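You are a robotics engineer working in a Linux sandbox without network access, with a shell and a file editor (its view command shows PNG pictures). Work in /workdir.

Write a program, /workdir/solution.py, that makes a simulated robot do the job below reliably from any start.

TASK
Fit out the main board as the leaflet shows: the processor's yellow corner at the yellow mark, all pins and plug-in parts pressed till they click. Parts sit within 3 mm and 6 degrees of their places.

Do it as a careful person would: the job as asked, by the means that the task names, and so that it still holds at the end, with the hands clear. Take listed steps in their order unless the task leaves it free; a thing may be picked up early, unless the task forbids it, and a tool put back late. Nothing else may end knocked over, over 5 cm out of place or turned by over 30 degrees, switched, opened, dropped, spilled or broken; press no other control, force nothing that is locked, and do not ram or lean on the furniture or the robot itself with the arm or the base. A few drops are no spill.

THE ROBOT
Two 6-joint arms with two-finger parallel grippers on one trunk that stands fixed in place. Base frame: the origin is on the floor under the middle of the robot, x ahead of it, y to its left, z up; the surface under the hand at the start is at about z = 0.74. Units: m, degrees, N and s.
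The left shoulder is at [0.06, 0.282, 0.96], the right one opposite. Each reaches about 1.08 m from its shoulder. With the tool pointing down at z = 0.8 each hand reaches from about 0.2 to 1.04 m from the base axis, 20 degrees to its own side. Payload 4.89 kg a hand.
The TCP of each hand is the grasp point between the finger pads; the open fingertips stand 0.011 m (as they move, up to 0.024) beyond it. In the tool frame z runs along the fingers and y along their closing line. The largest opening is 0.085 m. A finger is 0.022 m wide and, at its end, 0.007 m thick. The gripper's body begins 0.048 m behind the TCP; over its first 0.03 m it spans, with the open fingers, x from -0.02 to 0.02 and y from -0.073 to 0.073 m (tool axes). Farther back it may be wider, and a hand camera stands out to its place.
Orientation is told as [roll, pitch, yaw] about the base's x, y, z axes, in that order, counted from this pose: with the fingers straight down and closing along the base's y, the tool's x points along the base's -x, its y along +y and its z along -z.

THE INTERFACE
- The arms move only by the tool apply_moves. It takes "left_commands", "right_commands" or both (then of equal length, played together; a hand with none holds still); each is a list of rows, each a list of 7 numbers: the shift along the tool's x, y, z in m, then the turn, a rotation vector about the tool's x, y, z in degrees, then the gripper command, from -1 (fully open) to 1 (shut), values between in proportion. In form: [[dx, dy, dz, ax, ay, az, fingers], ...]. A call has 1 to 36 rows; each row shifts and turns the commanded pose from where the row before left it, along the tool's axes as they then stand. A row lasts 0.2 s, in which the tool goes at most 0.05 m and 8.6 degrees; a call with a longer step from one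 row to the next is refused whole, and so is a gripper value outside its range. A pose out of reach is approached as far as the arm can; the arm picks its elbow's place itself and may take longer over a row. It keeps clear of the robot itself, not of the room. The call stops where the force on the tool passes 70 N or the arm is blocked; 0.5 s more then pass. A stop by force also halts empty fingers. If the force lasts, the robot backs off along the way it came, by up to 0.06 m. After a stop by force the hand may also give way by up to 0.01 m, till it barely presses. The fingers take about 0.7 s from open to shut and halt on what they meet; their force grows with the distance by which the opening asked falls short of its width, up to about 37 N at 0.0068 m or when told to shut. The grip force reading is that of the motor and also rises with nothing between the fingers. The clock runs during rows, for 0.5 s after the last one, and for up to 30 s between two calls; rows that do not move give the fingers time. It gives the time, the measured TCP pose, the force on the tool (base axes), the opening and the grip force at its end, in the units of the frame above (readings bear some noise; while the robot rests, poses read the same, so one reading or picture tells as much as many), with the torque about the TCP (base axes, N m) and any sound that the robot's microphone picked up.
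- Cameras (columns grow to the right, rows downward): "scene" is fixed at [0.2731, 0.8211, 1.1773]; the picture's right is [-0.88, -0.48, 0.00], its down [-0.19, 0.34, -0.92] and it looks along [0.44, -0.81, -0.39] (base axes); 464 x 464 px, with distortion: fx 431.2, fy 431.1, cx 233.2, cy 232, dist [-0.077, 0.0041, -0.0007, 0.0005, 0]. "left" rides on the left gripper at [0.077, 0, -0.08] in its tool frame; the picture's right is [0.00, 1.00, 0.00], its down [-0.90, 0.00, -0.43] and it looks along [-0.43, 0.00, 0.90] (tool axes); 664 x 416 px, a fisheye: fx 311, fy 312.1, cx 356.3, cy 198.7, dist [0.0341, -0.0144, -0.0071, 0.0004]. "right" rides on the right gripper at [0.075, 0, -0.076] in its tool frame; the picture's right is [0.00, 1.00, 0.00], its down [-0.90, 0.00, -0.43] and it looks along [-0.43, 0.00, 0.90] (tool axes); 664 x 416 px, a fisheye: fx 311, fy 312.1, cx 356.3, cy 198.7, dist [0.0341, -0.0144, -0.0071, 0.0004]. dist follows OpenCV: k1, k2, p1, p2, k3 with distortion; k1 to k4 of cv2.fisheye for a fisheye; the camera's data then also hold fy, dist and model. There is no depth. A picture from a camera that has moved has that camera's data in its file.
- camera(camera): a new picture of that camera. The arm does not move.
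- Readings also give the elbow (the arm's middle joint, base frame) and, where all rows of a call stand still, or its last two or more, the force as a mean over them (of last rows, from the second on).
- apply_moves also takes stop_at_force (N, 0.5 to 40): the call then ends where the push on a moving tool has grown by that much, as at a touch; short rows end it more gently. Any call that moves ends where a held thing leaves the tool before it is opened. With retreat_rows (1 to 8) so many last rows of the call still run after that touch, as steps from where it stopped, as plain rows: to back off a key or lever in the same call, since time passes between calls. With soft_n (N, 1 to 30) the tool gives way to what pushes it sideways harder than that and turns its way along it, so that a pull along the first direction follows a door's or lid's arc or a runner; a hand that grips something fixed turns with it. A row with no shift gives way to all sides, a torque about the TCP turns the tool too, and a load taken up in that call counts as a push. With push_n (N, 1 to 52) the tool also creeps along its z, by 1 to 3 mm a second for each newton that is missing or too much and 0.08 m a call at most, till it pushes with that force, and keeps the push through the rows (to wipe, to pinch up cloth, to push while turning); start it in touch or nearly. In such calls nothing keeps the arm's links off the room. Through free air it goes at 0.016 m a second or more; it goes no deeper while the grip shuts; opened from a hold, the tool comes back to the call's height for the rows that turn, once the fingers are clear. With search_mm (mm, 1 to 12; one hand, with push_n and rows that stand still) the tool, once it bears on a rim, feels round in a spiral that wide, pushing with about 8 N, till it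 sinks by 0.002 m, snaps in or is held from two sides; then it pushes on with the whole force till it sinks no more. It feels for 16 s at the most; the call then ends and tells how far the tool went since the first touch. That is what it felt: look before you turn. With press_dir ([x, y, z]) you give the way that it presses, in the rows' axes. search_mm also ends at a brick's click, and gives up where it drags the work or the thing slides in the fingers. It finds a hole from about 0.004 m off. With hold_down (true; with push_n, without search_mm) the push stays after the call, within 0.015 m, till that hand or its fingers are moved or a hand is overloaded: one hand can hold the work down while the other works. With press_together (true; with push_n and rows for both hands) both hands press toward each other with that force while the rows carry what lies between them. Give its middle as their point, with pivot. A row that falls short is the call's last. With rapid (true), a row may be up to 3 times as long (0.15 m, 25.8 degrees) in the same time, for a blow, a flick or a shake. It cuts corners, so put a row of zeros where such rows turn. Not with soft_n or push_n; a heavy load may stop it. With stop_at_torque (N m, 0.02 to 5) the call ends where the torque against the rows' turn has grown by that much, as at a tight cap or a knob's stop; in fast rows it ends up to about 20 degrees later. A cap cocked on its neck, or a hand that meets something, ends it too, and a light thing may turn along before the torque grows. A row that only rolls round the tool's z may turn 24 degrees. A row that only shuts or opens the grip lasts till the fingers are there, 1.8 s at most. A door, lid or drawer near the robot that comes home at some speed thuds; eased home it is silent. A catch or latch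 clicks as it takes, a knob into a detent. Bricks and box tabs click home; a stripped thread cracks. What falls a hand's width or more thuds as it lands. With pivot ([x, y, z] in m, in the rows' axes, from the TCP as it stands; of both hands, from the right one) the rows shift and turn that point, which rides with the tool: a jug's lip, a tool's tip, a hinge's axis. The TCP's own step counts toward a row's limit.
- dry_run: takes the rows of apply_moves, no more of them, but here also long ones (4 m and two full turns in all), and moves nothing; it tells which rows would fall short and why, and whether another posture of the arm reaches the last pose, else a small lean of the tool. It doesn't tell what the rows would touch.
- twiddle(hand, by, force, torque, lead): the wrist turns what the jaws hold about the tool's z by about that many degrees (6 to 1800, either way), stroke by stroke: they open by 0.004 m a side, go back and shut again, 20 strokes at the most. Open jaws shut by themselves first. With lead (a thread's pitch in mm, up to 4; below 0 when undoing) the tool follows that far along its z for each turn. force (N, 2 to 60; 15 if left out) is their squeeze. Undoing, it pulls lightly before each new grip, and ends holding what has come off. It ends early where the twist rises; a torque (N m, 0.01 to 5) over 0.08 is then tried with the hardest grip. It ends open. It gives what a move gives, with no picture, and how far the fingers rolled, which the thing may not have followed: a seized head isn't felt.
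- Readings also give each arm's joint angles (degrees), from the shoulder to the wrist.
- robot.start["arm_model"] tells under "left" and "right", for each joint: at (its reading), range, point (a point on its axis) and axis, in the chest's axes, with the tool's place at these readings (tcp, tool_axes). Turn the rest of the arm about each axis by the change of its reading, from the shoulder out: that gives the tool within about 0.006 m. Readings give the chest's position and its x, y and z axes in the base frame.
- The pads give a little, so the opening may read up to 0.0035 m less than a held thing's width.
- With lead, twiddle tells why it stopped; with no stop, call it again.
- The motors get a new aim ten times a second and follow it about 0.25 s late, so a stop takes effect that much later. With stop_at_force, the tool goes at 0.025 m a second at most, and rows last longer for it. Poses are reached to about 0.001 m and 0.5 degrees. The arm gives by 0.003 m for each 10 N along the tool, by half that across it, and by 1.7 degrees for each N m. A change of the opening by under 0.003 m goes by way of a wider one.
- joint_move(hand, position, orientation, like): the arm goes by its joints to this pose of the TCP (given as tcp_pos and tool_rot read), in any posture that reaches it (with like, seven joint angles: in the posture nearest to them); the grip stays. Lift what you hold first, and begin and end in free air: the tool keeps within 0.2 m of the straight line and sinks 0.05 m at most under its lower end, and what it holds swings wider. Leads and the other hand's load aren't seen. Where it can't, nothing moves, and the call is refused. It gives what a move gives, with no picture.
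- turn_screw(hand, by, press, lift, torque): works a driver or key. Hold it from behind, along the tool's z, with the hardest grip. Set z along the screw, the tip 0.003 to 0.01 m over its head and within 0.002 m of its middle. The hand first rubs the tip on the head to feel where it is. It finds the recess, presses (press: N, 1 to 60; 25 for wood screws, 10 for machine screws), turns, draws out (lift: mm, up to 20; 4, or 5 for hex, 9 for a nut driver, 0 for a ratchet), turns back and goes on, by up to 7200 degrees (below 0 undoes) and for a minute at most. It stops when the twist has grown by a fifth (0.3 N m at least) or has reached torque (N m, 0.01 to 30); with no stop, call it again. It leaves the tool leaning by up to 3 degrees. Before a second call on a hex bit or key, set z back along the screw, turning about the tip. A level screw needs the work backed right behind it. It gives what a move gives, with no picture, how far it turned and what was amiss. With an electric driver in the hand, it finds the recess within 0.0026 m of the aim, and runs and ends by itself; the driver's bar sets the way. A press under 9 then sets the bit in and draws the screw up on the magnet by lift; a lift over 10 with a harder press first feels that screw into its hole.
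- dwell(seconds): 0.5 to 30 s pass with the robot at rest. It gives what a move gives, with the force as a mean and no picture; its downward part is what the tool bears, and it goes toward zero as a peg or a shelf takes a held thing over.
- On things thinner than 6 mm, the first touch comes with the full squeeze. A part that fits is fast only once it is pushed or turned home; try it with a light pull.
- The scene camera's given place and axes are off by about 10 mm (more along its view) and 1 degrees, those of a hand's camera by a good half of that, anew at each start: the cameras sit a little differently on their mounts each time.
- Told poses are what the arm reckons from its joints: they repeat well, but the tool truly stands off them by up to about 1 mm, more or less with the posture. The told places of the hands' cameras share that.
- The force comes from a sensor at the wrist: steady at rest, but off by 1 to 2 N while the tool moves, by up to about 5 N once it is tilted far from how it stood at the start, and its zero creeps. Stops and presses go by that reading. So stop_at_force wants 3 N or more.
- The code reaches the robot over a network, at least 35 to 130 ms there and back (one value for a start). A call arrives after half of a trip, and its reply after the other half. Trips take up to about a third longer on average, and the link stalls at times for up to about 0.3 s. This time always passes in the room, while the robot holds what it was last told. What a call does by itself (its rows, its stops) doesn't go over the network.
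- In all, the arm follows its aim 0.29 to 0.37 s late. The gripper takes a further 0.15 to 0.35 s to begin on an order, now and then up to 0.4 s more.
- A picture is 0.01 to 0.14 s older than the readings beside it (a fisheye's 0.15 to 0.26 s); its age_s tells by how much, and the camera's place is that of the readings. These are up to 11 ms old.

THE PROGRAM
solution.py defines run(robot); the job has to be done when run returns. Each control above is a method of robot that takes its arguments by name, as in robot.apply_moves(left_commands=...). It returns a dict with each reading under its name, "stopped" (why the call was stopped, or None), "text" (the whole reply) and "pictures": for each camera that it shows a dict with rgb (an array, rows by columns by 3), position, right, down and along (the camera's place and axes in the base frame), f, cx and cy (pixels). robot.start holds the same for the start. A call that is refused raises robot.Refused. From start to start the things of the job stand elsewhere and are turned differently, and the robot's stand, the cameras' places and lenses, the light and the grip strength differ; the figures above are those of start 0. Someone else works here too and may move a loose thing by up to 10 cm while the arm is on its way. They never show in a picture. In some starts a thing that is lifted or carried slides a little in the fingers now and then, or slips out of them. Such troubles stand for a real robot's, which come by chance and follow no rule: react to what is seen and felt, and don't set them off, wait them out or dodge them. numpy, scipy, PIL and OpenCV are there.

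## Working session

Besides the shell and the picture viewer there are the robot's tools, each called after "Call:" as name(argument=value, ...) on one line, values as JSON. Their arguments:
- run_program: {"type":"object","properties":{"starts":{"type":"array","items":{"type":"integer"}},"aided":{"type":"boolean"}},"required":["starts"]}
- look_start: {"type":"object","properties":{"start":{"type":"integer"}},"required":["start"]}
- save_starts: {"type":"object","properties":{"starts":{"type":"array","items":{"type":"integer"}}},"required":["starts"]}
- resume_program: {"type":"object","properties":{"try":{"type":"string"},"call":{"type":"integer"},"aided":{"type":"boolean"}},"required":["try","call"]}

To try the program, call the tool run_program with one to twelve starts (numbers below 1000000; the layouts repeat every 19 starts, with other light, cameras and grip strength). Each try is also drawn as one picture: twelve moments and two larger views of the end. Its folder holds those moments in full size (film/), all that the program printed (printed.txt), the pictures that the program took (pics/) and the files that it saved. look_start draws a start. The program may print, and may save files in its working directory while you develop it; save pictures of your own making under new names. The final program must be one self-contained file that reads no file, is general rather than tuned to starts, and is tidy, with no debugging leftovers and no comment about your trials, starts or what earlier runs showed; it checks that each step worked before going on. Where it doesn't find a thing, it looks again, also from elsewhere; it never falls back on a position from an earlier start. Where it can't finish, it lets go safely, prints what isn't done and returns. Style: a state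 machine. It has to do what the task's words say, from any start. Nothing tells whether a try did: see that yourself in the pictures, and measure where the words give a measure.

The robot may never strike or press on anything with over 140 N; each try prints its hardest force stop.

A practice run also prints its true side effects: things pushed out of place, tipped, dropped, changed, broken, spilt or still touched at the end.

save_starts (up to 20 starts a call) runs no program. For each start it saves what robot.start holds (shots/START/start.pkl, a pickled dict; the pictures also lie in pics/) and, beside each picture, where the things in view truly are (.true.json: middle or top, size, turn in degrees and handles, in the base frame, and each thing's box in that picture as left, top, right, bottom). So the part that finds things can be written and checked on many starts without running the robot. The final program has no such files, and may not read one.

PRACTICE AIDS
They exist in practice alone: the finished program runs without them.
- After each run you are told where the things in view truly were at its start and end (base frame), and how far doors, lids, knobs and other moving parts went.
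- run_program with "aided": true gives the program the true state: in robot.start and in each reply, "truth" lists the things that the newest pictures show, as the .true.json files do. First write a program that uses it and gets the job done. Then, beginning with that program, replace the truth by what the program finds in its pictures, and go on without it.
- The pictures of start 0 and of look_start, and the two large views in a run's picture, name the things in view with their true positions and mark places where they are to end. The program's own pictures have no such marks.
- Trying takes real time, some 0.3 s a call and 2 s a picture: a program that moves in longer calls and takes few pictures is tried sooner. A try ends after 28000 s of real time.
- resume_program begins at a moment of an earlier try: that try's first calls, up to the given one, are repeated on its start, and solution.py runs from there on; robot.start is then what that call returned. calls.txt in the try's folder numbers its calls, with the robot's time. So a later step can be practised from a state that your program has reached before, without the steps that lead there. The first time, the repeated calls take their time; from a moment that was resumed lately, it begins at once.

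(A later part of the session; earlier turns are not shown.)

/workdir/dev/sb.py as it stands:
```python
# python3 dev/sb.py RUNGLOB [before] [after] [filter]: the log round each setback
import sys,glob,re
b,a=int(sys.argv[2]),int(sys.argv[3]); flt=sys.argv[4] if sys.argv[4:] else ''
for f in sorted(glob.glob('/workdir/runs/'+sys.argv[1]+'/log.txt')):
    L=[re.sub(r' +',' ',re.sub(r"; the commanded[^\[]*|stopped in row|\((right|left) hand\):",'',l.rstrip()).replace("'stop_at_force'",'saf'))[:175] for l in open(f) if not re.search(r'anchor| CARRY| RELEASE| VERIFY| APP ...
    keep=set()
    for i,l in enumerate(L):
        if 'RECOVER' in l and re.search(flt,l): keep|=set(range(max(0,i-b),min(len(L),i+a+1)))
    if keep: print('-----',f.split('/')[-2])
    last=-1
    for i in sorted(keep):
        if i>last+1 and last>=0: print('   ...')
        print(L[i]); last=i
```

Call:
run_program(starts=[29,30,31,32,33,34,35,36,37,47], aided=true)

```text
start 29: the program ran to its end; ended at 1190 s after 527 calls; force stops 0; side effects: none; picture: runs/015_start29/film.png
truly, at the start (base frame, m): main board middle [0.722, 0.049, 0.759], turned -86.0 degrees; processor middle [0.797, -0.136, 0.759], turned 0.0 degrees; finned cooler middle [0.808, -0.239, 0.762], turned 114.0 degrees; push pin middle [0.592, -0.167, 0.747], turned 94.0 degrees; push pin middle [0.582, -0.102, 0.746], turned 7.0 degrees; push pin middle [0.712, -0.207, 0.766], turned 90.0 degrees; push pin middle [0.583, -0.303, 0.746], turned 155.0 degrees; memory card middle [0.635, -0.188, 0.761], turned -90.0 degrees; memory card middle [0.67, -0.188, 0.761], turned -90.0 degrees; sound card middle [0.853, 0.277, 0.745], turned 122.0 degrees; network card middle [0.475, 0.211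, 0.742], turned 110.0 degrees; square heat sink middle [0.739, 0.358, 0.753], turned 91.0 degrees; narrow heat sink middle [0.523, 0.313, 0.751], turned 123.0 degrees; disk module middle [0.665, 0.326, 0.766], turned -92.0 degrees; security module middle [0.664, 0.276, 0.76], turned -92.0 degrees; boot stick middle [0.662, 0.226, 0.766], turned -92.0 degrees
truly, at the end (base frame, m): main board middle [0.722, 0.048, 0.759], turned -86.0 degrees; finned cooler middle [0.745, 0.014, 0.786], turned 4.0 degrees; push pin middle [0.784, -0.021, 0.783], turned 54.0 degrees; push pin middle [0.78, 0.054, 0.783], turned -80.0 degrees; push pin middle [0.705, 0.049, 0.783], turned -57.0 degrees; push pin middle [0.71, -0.026, 0.783], turned -85.0 degrees; memory card middle [0.651, 0.008, 0.777], turned -86.0 degrees; memory card middle [0.675, 0.009, 0.777], turned -86.0 degrees; sound card middle [0.762, 0.145, 0.793], turned -86.0 degrees; network card middle [0.776, 0.108, 0.793], turned -86.0 degrees; square heat sink middle [0.702, 0.103, 0.771], turned -86.0 degrees; narrow heat sink middle [0.751, -0.051, 0.772], turned 94.0 degrees; disk module middle [0.637, 0.139, 0.781], turned -86.0 degrees; security module middle [0.64, 0.101, 0.775], turned -86.0 degrees; boot stick middle [0.669, 0.143, 0.781], turned -86.0 degrees; start button block middle [0.666, 0.105, 0.773], turned 94.0 degrees
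The board is fitted out.

start 30: the program ran to its end; ended at 1158 s after 518 calls; force stops 0; side effects: none; picture: runs/015_start30/film.png
truly, at the start (base frame, m): main board middle [0.638, 0.04, 0.759], turned -94.0 degrees; processor middle [0.736, -0.172, 0.759], turned 0.0 degrees; finned cooler middle [0.445, -0.105, 0.757], turned -157.0 degrees; push pin middle [0.689, -0.16, 0.751], turned 121.0 degrees; push pin middle [0.651, -0.167, 0.766], turned 45.0 degrees; push pin middle [0.412, -0.21, 0.746], turned -164.0 degrees; push pin middle [0.349, -0.207, 0.746], turned -45.0 degrees; memory card middle [0.574, -0.224, 0.761], turned -90.0 degrees; memory card middle [0.609, -0.224, 0.761], turned -90.0 degrees; sound card middle [0.781, 0.324, 0.744], turned -51.0 degrees; network card middle [0.691, 0.26, 0.751], turned -69.0 degrees; square heat sink middle [0.801, 0.162, 0.75], turned -86.0 degrees; narrow heat sink middle [0.412, 0.269, 0.751], turned 156.0 degrees; disk module middle [0.566, 0.336, 0.766], turned -87.0 degrees; security module middle [0.569, 0.286, 0.76], turned -87.0 degrees; boot stick middle [0.571, 0.236, 0.766], turned -87.0 degrees
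truly, at the end (base frame, m): main board middle [0.638, 0.04, 0.759], turned -94.0 degrees; finned cooler middle [0.655, 0.003, 0.786], turned 87.0 degrees; push pin middle [0.616, -0.032, 0.783], turned -103.0 degrees; push pin middle [0.62, 0.043, 0.783], turned -109.0 degrees; push pin middle [0.691, -0.037, 0.783], turned 20.0 degrees; push pin middle [0.695, 0.038, 0.783], turned -120.0 degrees; memory card middle [0.561, 0.009, 0.777], turned -94.0 degrees; memory card middle [0.585, 0.007, 0.777], turned -94.0 degrees; sound card middle [0.689, 0.131, 0.793], turned -94.0 degrees; network card middle [0.699, 0.092, 0.793], turned -94.0 degrees; square heat sink middle [0.624, 0.097, 0.771], turned 87.0 degrees; narrow heat sink middle [0.653, -0.062, 0.772], turned -94.0 degrees; disk module middle [0.565, 0.141, 0.781], turned -94.0 degrees; security module middle [0.562, 0.103, 0.775], turned -94.0 degrees; boot stick middle [0.597, 0.141, 0.781], turned -94.0 degrees; start button block middle [0.589, 0.103, 0.773], turned 86.0 degrees
The board is fitted out.

start 31: the program ran to its end; ended at 1949 s after 949 calls; force stops 0; side effects: none; picture: runs/015_start31/film.png
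truly, at the start (base frame, m): main board middle [0.686, 0.066, 0.759], turned 1.0 degrees; processor middle [0.913, -0.128, 0.759], turned -15.0 degrees; finned cooler middle [0.892, -0.208, 0.762], turned -105.0 degrees; push pin middle [0.818, -0.081, 0.751], turned -118.0 degrees; push pin middle [0.862, -0.114, 0.751], turned -55.0 degrees; push pin middle [0.803, -0.277, 0.747], turned -88.0 degrees; push pin middle [0.853, -0.295, 0.746], turned -66.0 degrees; memory card middle [0.743, -0.137, 0.761], turned -105.0 degrees; memory card middle [0.777, -0.146, 0.761], turned -105.0 degrees; sound card middle [0.941, 0.177, 0.744], turned 88.0 degrees; network card middle [0.994, 0.242, 0.742], turned 110.0 degrees; square heat sink middle [0.878, 0.027, 0.75], turned 39.0 degrees; narrow heat sink middle [0.949, 0.088, 0.751], turned 63.0 degrees; disk module middle [0.778, 0.318, 0.766], turned -90.0 degrees; security module middle [0.778, 0.268, 0.76], turned -90.0 degrees; boot stick middle [0.778, 0.218, 0.766], turned -90.0 degrees
truly, at the end (base frame, m): main board middle [0.686, 0.066, 0.759], turned 1.0 degrees; finned cooler middle [0.722, 0.086, 0.786], turned 91.0 degrees; push pin middle [0.684, 0.123, 0.783], turned 82.0 degrees; push pin middle [0.686, 0.048, 0.783], turned -14.0 degrees; push pin middle [0.76, 0.049, 0.783], turned 171.0 degrees; push pin middle [0.759, 0.125, 0.783], turned -94.0 degrees; memory card middle [0.723, -0.008, 0.777], turned 1.0 degrees; memory card middle [0.723, 0.016, 0.777], turned 1.0 degrees; sound card middle [0.591, 0.11, 0.793], turned 1.0 degrees; network card middle [0.629, 0.122, 0.793], turned 1.0 degrees; square heat sink middle [0.631, 0.048, 0.771], turned 91.0 degrees; narrow heat sink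 middle [0.787, 0.089, 0.772], turned -179.0 degrees; disk module middle [0.592, -0.015, 0.781], turned 1.0 degrees; security module middle [0.63, -0.014, 0.775], turned 1.0 degrees; boot stick middle [0.589, 0.017, 0.781], turned 1.0 degrees; start button block middle [0.627, 0.013, 0.773], turned -179.0 degrees
coin cell: the fingers did not close on the coin cell as planned
coin cell: the fingers did not close on the coin cell as planned
coin cell: the fingers did not close on the coin cell as planned
coin cell: the fingers did not close on the coin cell as planned
coin cell: the fingers did not close on the coin cell as planned
coin cell: the fingers did not close on the coin cell as planned
coin cell: the fingers did not close on the coin cell as planned
coin cell: the fingers did not close on the coin cell as planned
coin cell: the fingers did not close on the coin cell as planned
coin cell: there is no room to take the coin cell
coin cell: the fingers did not close on the coin cell as planned
coin cell: there is no room to take the coin cell
coin cell: the fingers did not close on the coin cell as planned
coin cell: the fingers did not close on the coin cell as planned
coin cell: the fingers did not close on the coin cell as planned
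The board is fitted out.

start 32: the program ran to its end; ended at 1159 s after 538 calls; force stops 0; side effects: none; picture: runs/015_start32/film.png
truly, at the start (base frame, m): main board middle [0.535, 0.026, 0.759], turned -90.0 degrees; processor middle [0.647, -0.136, 0.759], turned 0.0 degrees; finned cooler middle [0.376, -0.197, 0.757], turned -30.0 degrees; push pin middle [0.629, -0.193, 0.751], turned 122.0 degrees; push pin middle [0.593, -0.223, 0.751], turned 82.0 degrees; push pin middle [0.621, -0.254, 0.751], turned -73.0 degrees; push pin middle [0.725, -0.297, 0.746], turned 112.0 degrees; memory card middle [0.485, -0.188, 0.761], turned -90.0 degrees; memory card middle [0.52, -0.188, 0.761], turned -90.0 degrees; sound card middle [0.711, 0.069, 0.741], turned -80.0 degrees; network card middle [0.675, 0.253, 0.746], turned 179.0 degrees; square heat sink middle [0.723, 0.394, 0.75], turned 17.0 degrees; narrow heat sink middle [0.43, 0.293, 0.754], turned 111.0 degrees; disk module middle [0.51, 0.303, 0.766], turned -91.0 degrees; security module middle [0.509, 0.253, 0.76], turned -91.0 degrees; boot stick middle [0.508, 0.203, 0.766], turned -91.0 degrees
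truly, at the end (base frame, m): main board middle [0.535, 0.026, 0.759], turned -90.0 degrees; finned cooler middle [0.555, -0.01, 0.786], turned -90.0 degrees; push pin middle [0.517, -0.048, 0.783], turned -84.0 degrees; push pin middle [0.518, 0.027, 0.783], turned 14.0 degrees; push pin middle [0.593, -0.048, 0.783], turned -154.0 degrees; push pin middle [0.593, 0.027, 0.783], turned -97.0 degrees; memory card middle [0.461, -0.01, 0.777], turned -90.0 degrees; memory card middle [0.485, -0.01, 0.777], turned -90.0 degrees; sound card middle [0.581, 0.12, 0.793], turned -90.0 degrees; network card middle [0.593, 0.082, 0.793], turned -90.0 degrees; square heat sink middle [0.518, 0.082, 0.771], turned 180.0 degrees; narrow heat sink middle [0.557, -0.075, 0.772], turned -90.0 degrees; disk module middle [0.456, 0.122, 0.781], turned -90.0 degrees; security module middle [0.456, 0.084, 0.775], turned -90.0 degrees; boot stick middle [0.489, 0.124, 0.781], turned -91.0 degrees; start button block middle [0.483, 0.086, 0.773], turned -90.0 degrees
square heat sink: the right hand fell short: None
The board is fitted out.

start 33: the program ran to its end; ended at 1234 s after 555 calls; force stops 0; side effects: none; picture: runs/015_start33/film.png
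truly, at the start (base frame, m): main board middle [0.62, 0.04, 0.759], turned -90.0 degrees; processor middle [0.586, -0.146, 0.759], turned 14.0 degrees; finned cooler middle [0.659, -0.227, 0.762], turned 84.0 degrees; push pin middle [0.502, -0.162, 0.766], turned 104.0 degrees; push pin middle [0.53, -0.164, 0.751], turned 93.0 degrees; push pin middle [0.409, -0.223, 0.749], turned -85.0 degrees; push pin middle [0.421, -0.265, 0.749], turned -28.0 degrees; memory card middle [0.442, -0.236, 0.761], turned -76.0 degrees; memory card middle [0.476, -0.228, 0.761], turned -76.0 degrees; sound card middle [0.766, 0.337, 0.741], turned -72.0 degrees; network card middle [0.775, 0.16, 0.742], turned -178.0 degrees; square heat sink middle [0.667, 0.366, 0.75], turned -83.0 degrees; narrow heat sink middle [0.416, -0.018, 0.751], turned 79.0 degrees; disk module middle [0.578, 0.318, 0.766], turned -90.0 degrees; security module middle [0.578, 0.268, 0.76], turned -90.0 degrees; boot stick middle [0.578, 0.218, 0.766], turned -90.0 degrees
truly, at the end (base frame, m): main board middle [0.62, 0.04, 0.759], turned -90.0 degrees; finned cooler middle [0.64, 0.004, 0.786], turned 180.0 degrees; push pin middle [0.602, 0.041, 0.783], turned -60.0 degrees; push pin middle [0.602, -0.034, 0.783], turned 158.0 degrees; push pin middle [0.677, -0.034, 0.783], turned 1.0 degrees; push pin middle [0.677, 0.041, 0.783], turned 171.0 degrees; memory card middle [0.546, 0.004, 0.777], turned -90.0 degrees; memory card middle [0.57, 0.004, 0.777], turned -90.0 degrees; sound card middle [0.665, 0.134, 0.793], turned -90.0 degrees; network card middle [0.677, 0.096, 0.793], turned -90.0 degrees; square heat sink middle [0.603, 0.096, 0.771], turned 0.0 degrees; narrow heat sink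 middle [0.642, -0.061, 0.772], turned 91.0 degrees; disk module middle [0.541, 0.136, 0.781], turned -91.0 degrees; security module middle [0.541, 0.098, 0.775], turned -90.0 degrees; boot stick middle [0.573, 0.138, 0.781], turned -90.0 degrees; start button block middle [0.568, 0.1, 0.773], turned -90.0 degrees
push pin: the push pin slipped out of the fingers
network card: the network card slipped out of the fingers
The board is fitted out.

start 34: the program ran to its end; ended at 1182 s after 537 calls; force stops 0; side effects: none; picture: runs/015_start34/film.png
truly, at the start (base frame, m): main board middle [0.529, 0.042, 0.759], turned -88.0 degrees; processor middle [0.663, -0.133, 0.759], turned -1.0 degrees; finned cooler middle [0.679, -0.23, 0.762], turned 85.0 degrees; push pin middle [0.554, -0.157, 0.751], turned 157.0 degrees; push pin middle [0.47, -0.172, 0.749], turned -125.0 degrees; push pin middle [0.411, -0.162, 0.746], turned 115.0 degrees; push pin middle [0.43, -0.33, 0.746], turned -124.0 degrees; memory card middle [0.501, -0.183, 0.761], turned -91.0 degrees; memory card middle [0.536, -0.184, 0.761], turned -91.0 degrees; sound card middle [0.778, 0.277, 0.741], turned -56.0 degrees; network card middle [0.659, 0.236, 0.751], turned -158.0 degrees; square heat sink middle [0.374, 0.275, 0.75], turned -70.0 degrees; narrow heat sink middle [0.344, 0.203, 0.751], turned 133.0 degrees; disk module middle [0.528, 0.318, 0.766], turned -90.0 degrees; security module middle [0.528, 0.268, 0.76], turned -90.0 degrees; boot stick middle [0.528, 0.218, 0.766], turned -90.0 degrees
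truly, at the end (base frame, m): main board middle [0.529, 0.042, 0.759], turned -88.0 degrees; finned cooler middle [0.55, 0.007, 0.786], turned 2.0 degrees; push pin middle [0.587, 0.046, 0.783], turned 17.0 degrees; push pin middle [0.589, -0.029, 0.783], turned -45.0 degrees; push pin middle [0.512, 0.043, 0.783], turned 3.0 degrees; push pin middle [0.514, -0.032, 0.783], turned 18.0 degrees; memory card middle [0.481, 0.005, 0.777], turned -88.0 degrees; memory card middle [0.457, 0.004, 0.777], turned -88.0 degrees; sound card middle [0.571, 0.138, 0.793], turned -88.0 degrees; network card middle [0.585, 0.1, 0.793], turned -88.0 degrees; square heat sink middle [0.51, 0.098, 0.771], turned 2.0 degrees; narrow heat sink middle [0.555, -0.058, 0.772], turned -88.0 degrees; disk module middle [0.447, 0.135, 0.781], turned -87.0 degrees; security module middle [0.448, 0.097, 0.775], turned -88.0 degrees; boot stick middle [0.479, 0.139, 0.781], turned -88.0 degrees; start button block middle [0.475, 0.1, 0.773], turned 92.0 degrees
The board is fitted out.

start 35: the program ran to its end; ended at 1292 s after 583 calls; force stops 0; side effects: none; picture: runs/015_start35/film.png
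truly, at the start (base frame, m): main board middle [0.584, 0.031, 0.759], turned -92.0 degrees; processor middle [0.697, -0.136, 0.759], turned 0.0 degrees; finned cooler middle [0.776, -0.248, 0.76], turned -54.0 degrees; push pin middle [0.623, -0.219, 0.751], turned -18.0 degrees; push pin middle [0.638, -0.153, 0.751], turned -65.0 degrees; push pin middle [0.671, -0.293, 0.746], turned 30.0 degrees; push pin middle [0.614, -0.289, 0.746], turned -159.0 degrees; memory card middle [0.535, -0.188, 0.761], turned -90.0 degrees; memory card middle [0.57, -0.188, 0.761], turned -90.0 degrees; sound card middle [0.773, 0.114, 0.741], turned -49.0 degrees; network card middle [0.78, 0.324, 0.744], turned -151.0 degrees; square heat sink middle [0.686, 0.342, 0.755], turned 95.0 degrees; narrow heat sink middle [0.491, 0.264, 0.754], turned 71.0 degrees; disk module middle [0.578, 0.318, 0.766], turned -90.0 degrees; security module middle [0.578, 0.268, 0.76], turned -90.0 degrees; boot stick middle [0.578, 0.218, 0.766], turned -90.0 degrees
truly, at the end (base frame, m): main board middle [0.584, 0.031, 0.759], turned -92.0 degrees; finned cooler middle [0.603, -0.005, 0.786], turned 88.0 degrees; push pin middle [0.641, 0.031, 0.783], turned -107.0 degrees; push pin middle [0.639, -0.044, 0.783], turned 98.0 degrees; push pin middle [0.563, -0.041, 0.783], turned 159.0 degrees; push pin middle [0.566, 0.033, 0.783], turned 178.0 degrees; memory card middle [0.508, -0.002, 0.777], turned -92.0 degrees; memory card middle [0.532, -0.003, 0.777], turned -92.0 degrees; sound card middle [0.632, 0.124, 0.793], turned -92.0 degrees; network card middle [0.643, 0.085, 0.793], turned -92.0 degrees; square heat sink middle [0.568, 0.088, 0.771], turned 178.0 degrees; narrow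 heat sink middle [0.602, -0.07, 0.772], turned 88.0 degrees; disk module middle [0.508, 0.13, 0.781], turned -91.0 degrees; security module middle [0.507, 0.092, 0.775], turned -92.0 degrees; boot stick middle [0.54, 0.131, 0.781], turned -92.0 degrees; start button block middle [0.534, 0.093, 0.773], turned -92.0 degrees
push pin: the fingers did not close on the push pin as planned
push pin: the fingers did not close on the push pin as planned
The board is fitted out.

start 36: the program ran to its end; ended at 1203 s after 538 calls; force stops 0; side effects: none; picture: runs/015_start36/film.png
truly, at the start (base frame, m): main board middle [0.704, 0.129, 0.759], turned -92.0 degrees; processor middle [0.797, -0.071, 0.759], turned 1.0 degrees; finned cooler middle [0.798, -0.153, 0.762], turned -89.0 degrees; push pin middle [0.724, -0.129, 0.751], turned 92.0 degrees; push pin middle [0.601, -0.104, 0.747], turned -54.0 degrees; push pin middle [0.569, -0.157, 0.747], turned -177.0 degrees; push pin middle [0.59, -0.188, 0.746], turned 66.0 degrees; memory card middle [0.636, -0.125, 0.761], turned -89.0 degrees; memory card middle [0.671, -0.125, 0.761], turned -89.0 degrees; sound card middle [0.79, 0.38, 0.751], turned 126.0 degrees; network card middle [0.589, 0.317, 0.745], turned -41.0 degrees; square heat sink middle [0.892, 0.477, 0.75], turned -46.0 degrees; narrow heat sink middle [0.521, 0.059, 0.751], turned -123.0 degrees; disk module middle [0.678, 0.418, 0.766], turned -90.0 degrees; security module middle [0.678, 0.368, 0.76], turned -90.0 degrees; boot stick middle [0.678, 0.318, 0.766], turned -90.0 degrees
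truly, at the end (base frame, m): main board middle [0.704, 0.129, 0.759], turned -92.0 degrees; finned cooler middle [0.723, 0.092, 0.786], turned 178.0 degrees; push pin middle [0.686, 0.131, 0.783], turned -33.0 degrees; push pin middle [0.759, 0.054, 0.783], turned -171.0 degrees; push pin middle [0.762, 0.129, 0.783], turned -111.0 degrees; push pin middle [0.684, 0.056, 0.783], turned -15.0 degrees; memory card middle [0.653, 0.095, 0.777], turned -92.0 degrees; memory card middle [0.629, 0.095, 0.777], turned -92.0 degrees; sound card middle [0.752, 0.222, 0.793], turned -92.0 degrees; network card middle [0.763, 0.183, 0.793], turned -92.0 degrees; square heat sink middle [0.689, 0.186, 0.771], turned 178.0 degrees; narrow heat sink middle [0.723, 0.027, 0.772], turned -92.0 degrees; disk module middle [0.628, 0.228, 0.781], turned -92.0 degrees; security module middle [0.627, 0.19, 0.775], turned -92.0 degrees; boot stick middle [0.66, 0.228, 0.782], turned -91.0 degrees; start button block middle [0.654, 0.191, 0.773], turned -92.0 degrees
The board is fitted out.

start 37: the program ran to its end; ended at 1142 s after 513 calls; force stops 0; side effects: none; picture: runs/015_start37/film.png
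truly, at the start (base frame, m): main board middle [0.659, 0.047, 0.759], turned -91.0 degrees; processor middle [0.675, -0.131, 0.759], turned 1.0 degrees; finned cooler middle [0.749, -0.223, 0.761], turned 7.0 degrees; push pin middle [0.583, -0.176, 0.751], turned 24.0 degrees; push pin middle [0.629, -0.248, 0.751], turned 94.0 degrees; push pin middle [0.513, -0.297, 0.746], turned -61.0 degrees; push pin middle [0.627, -0.3, 0.746], turned 120.0 degrees; memory card middle [0.514, -0.187, 0.761], turned -89.0 degrees; memory card middle [0.549, -0.186, 0.761], turned -89.0 degrees; sound card middle [0.716, 0.321, 0.749], turned 109.0 degrees; network card middle [0.672, 0.267, 0.778], turned 180.0 degrees; square heat sink middle [0.428, 0.139, 0.75], turned -61.0 degrees; narrow heat sink middle [0.82, 0.33, 0.751], turned -177.0 degrees; disk module middle [0.578, 0.318, 0.766], turned -90.0 degrees; security module middle [0.578, 0.268, 0.76], turned -90.0 degrees; boot stick middle [0.578, 0.218, 0.766], turned -90.0 degrees
truly, at the end (base frame, m): main board middle [0.659, 0.047, 0.759], turned -91.0 degrees; finned cooler middle [0.679, 0.01, 0.786], turned 89.0 degrees; push pin middle [0.717, 0.048, 0.783], turned -79.0 degrees; push pin middle [0.641, -0.026, 0.783], turned 167.0 degrees; push pin middle [0.716, -0.027, 0.783], turned 19.0 degrees; push pin middle [0.642, 0.049, 0.783], turned 88.0 degrees; memory card middle [0.585, 0.012, 0.777], turned -91.0 degrees; memory card middle [0.609, 0.011, 0.777], turned -91.0 degrees; sound card middle [0.706, 0.14, 0.793], turned -90.0 degrees; network card middle [0.717, 0.102, 0.793], turned -91.0 degrees; square heat sink middle [0.643, 0.103, 0.771], turned -90.0 degrees; narrow heat sink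 middle [0.68, -0.054, 0.772], turned 89.0 degrees; disk module middle [0.581, 0.144, 0.781], turned -91.0 degrees; security module middle [0.581, 0.106, 0.775], turned -91.0 degrees; boot stick middle [0.613, 0.145, 0.782], turned -91.0 degrees; start button block middle [0.608, 0.107, 0.773], turned 89.0 degrees
The board is fitted out.

start 47: the program ran to its end; ended at 1260 s after 555 calls; force stops 0; side effects: none; picture: runs/015_start47/film.png
truly, at the start (base frame, m): main board middle [0.62, 0.04, 0.759], turned -90.0 degrees; processor middle [0.746, -0.14, 0.759], turned 1.0 degrees; finned cooler middle [0.523, -0.157, 0.76], turned 0.0 degrees; push pin middle [0.661, -0.091, 0.746], turned 83.0 degrees; push pin middle [0.65, -0.204, 0.751], turned 157.0 degrees; push pin middle [0.696, -0.174, 0.751], turned -56.0 degrees; push pin middle [0.704, -0.269, 0.751], turned -161.0 degrees; memory card middle [0.585, -0.196, 0.761], turned -89.0 degrees; memory card middle [0.62, -0.195, 0.761], turned -89.0 degrees; sound card middle [0.787, 0.252, 0.741], turned -95.0 degrees; network card middle [0.623, 0.305, 0.749], turned -96.0 degrees; square heat sink middle [0.763, 0.003, 0.75], turned 140.0 degrees; narrow heat sink middle [0.419, 0.042, 0.751], turned 38.0 degrees; disk module middle [0.573, 0.339, 0.766], turned -96.0 degrees; security module middle [0.568, 0.289, 0.76], turned -96.0 degrees; boot stick middle [0.563, 0.239, 0.766], turned -96.0 degrees
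truly, at the end (base frame, m): main board middle [0.62, 0.04, 0.759], turned -90.0 degrees; finned cooler middle [0.64, 0.004, 0.786], turned 90.0 degrees; push pin middle [0.602, -0.033, 0.783], turned 120.0 degrees; push pin middle [0.677, 0.041, 0.783], turned 17.0 degrees; push pin middle [0.678, -0.034, 0.783], turned -18.0 degrees; push pin middle [0.603, 0.041, 0.783], turned -74.0 degrees; memory card middle [0.57, 0.004, 0.777], turned -90.0 degrees; memory card middle [0.546, 0.004, 0.777], turned -90.0 degrees; sound card middle [0.665, 0.134, 0.793], turned -90.0 degrees; network card middle [0.677, 0.096, 0.793], turned -90.0 degrees; square heat sink middle [0.603, 0.096, 0.771], turned 0.0 degrees; narrow heat sink middle [0.642, -0.061, 0.772], turned -90.0 degrees; disk module middle [0.541, 0.136, 0.781], turned -90.0 degrees; security module middle [0.541, 0.098, 0.775], turned -91.0 degrees; boot stick middle [0.573, 0.138, 0.781], turned -90.0 degrees; start button block middle [0.568, 0.1, 0.773], turned 90.0 degrees
push pin: the fingers met something on their way to the push pin
push pin: the fingers met something on their way to the push pin
The board is fitted out.
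```

```bash
cd /workdir; for d in runs/015_*; do echo $d $(grep -c "heard: snap" $d/log.txt) $(grep -c SKIPPED $d/log.txt) $(tail -1 $d/log.txt); done; python3 dev/sb.py '015_start31' 5 1 | head -36;  python3 dev/sb.py '015_start3[25]' 4 0;  python3 dev/sb.py '015_start47' 4 0
```

```text
runs/015_start29 16 0 1190.5 #527 END real 2071 cpu 202 mem 432
runs/015_start30 16 0 1157.9 #518 END real 1969 cpu 191 mem 455
runs/015_start31 15 1 1949.0 #949 END real 3032 cpu 370 mem 375
runs/015_start32 16 0 1158.6 #538 END real 2019 cpu 188 mem 398
runs/015_start33 16 0 1234.2 #555 END real 2119 cpu 212 mem 457
runs/015_start34 16 0 1182.0 #537 END real 2071 cpu 184 mem 247
runs/015_start35 16 0 1292.0 #583 END real 2129 cpu 199 mem 254
runs/015_start36 16 0 1202.8 #538 END real 2002 cpu 198 mem 444
runs/015_start37 16 0 1141.5 #513 END real 1986 cpu 196 mem 447
runs/015_start47 16 0 1260.1 #555 END real 2133 cpu 226 mem 464
----- 015_start31
 766.0 #360 plan left 20.5 [w3 tip(0,-0,17) v2.0 t14 g6.5 s0.1 c15.0]
 770.6 #362 l 6 {saf: 5} moved (1.1 5.7 -21.9) F (-0.2 0.0 0.0) op 16.7/16.2
 771.9 #363 l 3 {saf: 4} moved (-1.5 0.6 -1.0) F (-0.4 0.5 -0.9) op 16.7/16.2
 774.7 #365 l 3 {} moved (0.0 0.0 0.1) F (-0.1 0.3 -1.0) op 0.0/0.0
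 776.4 #366 l 3 {} moved (0.0 0.0 0.0) F (0.4 0.0 -1.3) op 16.0/16.2
 776.4 #366 RECOVER the fingers did not close on the coin cell as planned
 778.2 #367 == CHOOSE [('coin cell', (-99, -20, 0.6))] cpu 162 mem 375
   ...
 790.4 #372 l 3 {} moved (0.0 0.0 0.0) F (-0.4 0.5 -1.4) op 10.8/11.2
 794.0 #374 l 6 {saf: 5} moved (-1.4 5.6 -21.9) F (-0.7 0.3 -1.1) op 10.8/11.2
 795.3 #375 l 3 {saf: 4} moved (1.1 0.4 -1.2) F (-0.6 0.2 1.2) op 10.8/11.2
 798.0 #377 l 3 {} moved (0.2 0.4 -0.8) F (-0.2 1.0 -1.0) op 0.0/0.0
 799.7 #378 l 3 {} moved (-0.1 -0.3 0.9) F (-0.6 -0.9 0.7) op 11.2/11.2
 799.7 #378 RECOVER the fingers did not close on the coin cell as planned
 801.4 #379 l 5 {} moved (-0.5 -6.0 22.7) F (-0.3 0.7 -1.7) op 10.8/11.2
   ...
 810.9 #384 l 3 {} moved (0.0 0.1 0.0) F (0.0 0.3 -1.2) op 8.4/8.2
 814.5 #386 l 6 {saf: 5} moved (-1.1 4.4 -23.7) F (-1.0 0.5 -0.3) op 8.4/8.2
 815.7 #387 l 3 {saf: 4} moved (-0.4 0.5 0.0) F (-0.8 -1.5 2.4) op 8.4/8.2
 818.5 #389 l 3 {} moved (-0.3 0.6 -0.9) F (-1.0 -0.8 2.0) op 0.0/0.0
 820.4 #390 l 3 {} moved (-0.2 0.7 0.5) F (-1.3 1.1 2.9) op 8.0/8.2
 820.4 #390 RECOVER the fingers did not close on the coin cell as planned
 822.2 #391 SURVEY
   ...
 884.7 #425 plan left 22.6 [w3 tip(-6,0,17) v2.0 t9 g6.5 s0.2 c16.5]
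 889.4 #427 l 6 {saf: 5} moved (-0.7 5.0 -22.0) F (0.1 0.1 -0.8) op 15.6/16.2
 890.6 #428 l 3 {saf: 4} moved (0.2 -0.6 -2.6) F (0.3 -0.1 -1.5) op 16.0/16.2
 893.4 #430 l 3 {} moved (-0.1 0.0 0.4) F (0.0 -0.5 -0.5) op 0.0/0.0
 895.1 #431 l 3 {} moved (0.0 0.0 0.0) F (0.1 0.3 -1.2) op 16.0/16.2
 895.1 #431 RECOVER the fingers did not close on the coin cell as planned
 897.0 #432 == CHOOSE [('coin cell', (-99, -20, 0.6))] cpu 185 mem 375
   ...
 917.9 #441 plan left 32.7 [w3 tip(11,0,20) v2.6 t32 g2.5 s0.7 c24.6]
 923.4 #443 l 7 {saf: 5} moved (13.0 4.7 -20.1) F (0.1 -1.5 -0.1) op 8.0/8.2 7 TOUCH
 924.6 #444 l 4 {saf: 4} moved (0.0 -0.2 0.0) F (-1.0 -1.1 -0.3) op 8.0/8.2 3 TOUCH
----- 015_start32
 555.2 #258 plan left 3.5 [w28 tip(0,0,8) v6.7 t0 g6.5 s0.0 c2.2]
 560.5 #260 l 8 {saf: 5} moved (0.0 -0.1 -33.2) F (0.1 0.5 -0.1) op 41.3/41.0
 562.2 #261 l 3 {} moved (0.1 0.1 0.0) F (0.0 0.6 0.2) op 28.1/0.0
 564.1 #262 ALIGN w28 tip(-0,0,7) v6.7 t0 g6.5 s0.0 c1.4
 582.1 #267 RECOVER the right hand fell short: None
----- 015_start35
 388.2 #177 r 3 {} moved (0.0 0.0 -0.1) F (0.2 -1.1 -1.1) op 22.0/21.8
 393.9 #180 r 7 {saf: 5} moved (4.5 3.1 -28.7) F (0.0 0.8 0.8) op 22.0/21.8
 395.6 #181 r 3 {} moved (0.1 -0.1 0.0) F (-0.4 1.0 1.4) op 0.0/0.0
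 397.4 #182 r 3 {} moved (0.0 0.0 0.0) F (-0.3 0.4 1.1) op 22.0/21.8
 397.4 #182 RECOVER the fingers did not close on the push pin as planned
   ...
 530.9 #240 r 7 {saf: 5} moved (-0.3 -6.8 -23.0) F (1.3 2.7 2.1) op 8.0/7.4
 532.3 #241 r 4 {saf: 4} moved (0.1 0.0 0.0) F (0.4 -0.1 0.7) op 8.0/7.4 4 TOUCH
 535.4 #243 r 3 {} moved (0.0 0.0 0.0) F (0.4 -0.6 -0.3) op 0.0/0.0
 537.1 #244 r 3 {} moved (0.0 0.0 0.0) F (0.5 -0.7 -1.0) op 8.0/7.4
 537.1 #244 RECOVER the fingers did not close on the push pin as planned
----- 015_start47
 385.9 #177 r 3 {} moved (0.0 0.0 0.0) F (2.0 2.8 0.9) op 15.6/15.8
 397.2 #180 sight True (1.8 0.1 0.6)(-0.6 0.5 -0.8) ev18 score 0.36/138 truth(-0.2 0.4 -1.4) tilt 92/90
 397.2 #180 plan right 23.3 [w13 tip(-0,-2,28) v6.5 t47 g1.6 s1.1 c17.7]
 402.7 #182 r 9 {saf: 5} moved (-5.0 -10.2 -8.7) F (-2.3 -2.1 3.6) op 15.6/15.8 6 TOUCH
 402.7 #182 RECOVER the fingers met something on their way to the push pin
   ...
 520.6 #231 plan right 25.8 [w4 tip(0,-1,-4) v5.0 t30 g1.6 s0.0 c17.8] HO [w13 tip(3,-5,26) v8.8 t0 g6.5 s0.0 c2.0]
 525.9 #233 sight True (0.1 0.1 0.0)(-0.3 0.1 -0.2) ev26 score 0.43/129 truth(0.1 0.9 0.2) tilt 90/90
 525.9 #233 plan right 25.7 [w4 tip(0,-1,-4) v5.0 t30 g1.6 s0.0 c17.7] HO [w13 tip(3,-5,26) v8.8 t0 g6.5 s0.0 c2.0]
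 532.8 #235 r 9 {saf: 5} moved (-5.1 -10.9 -20.3) F (-2.7 -1.3 0.8) op 7.7/7.6 8 TOUCH
 532.8 #235 RECOVER the fingers met something on their way to the push pin
```

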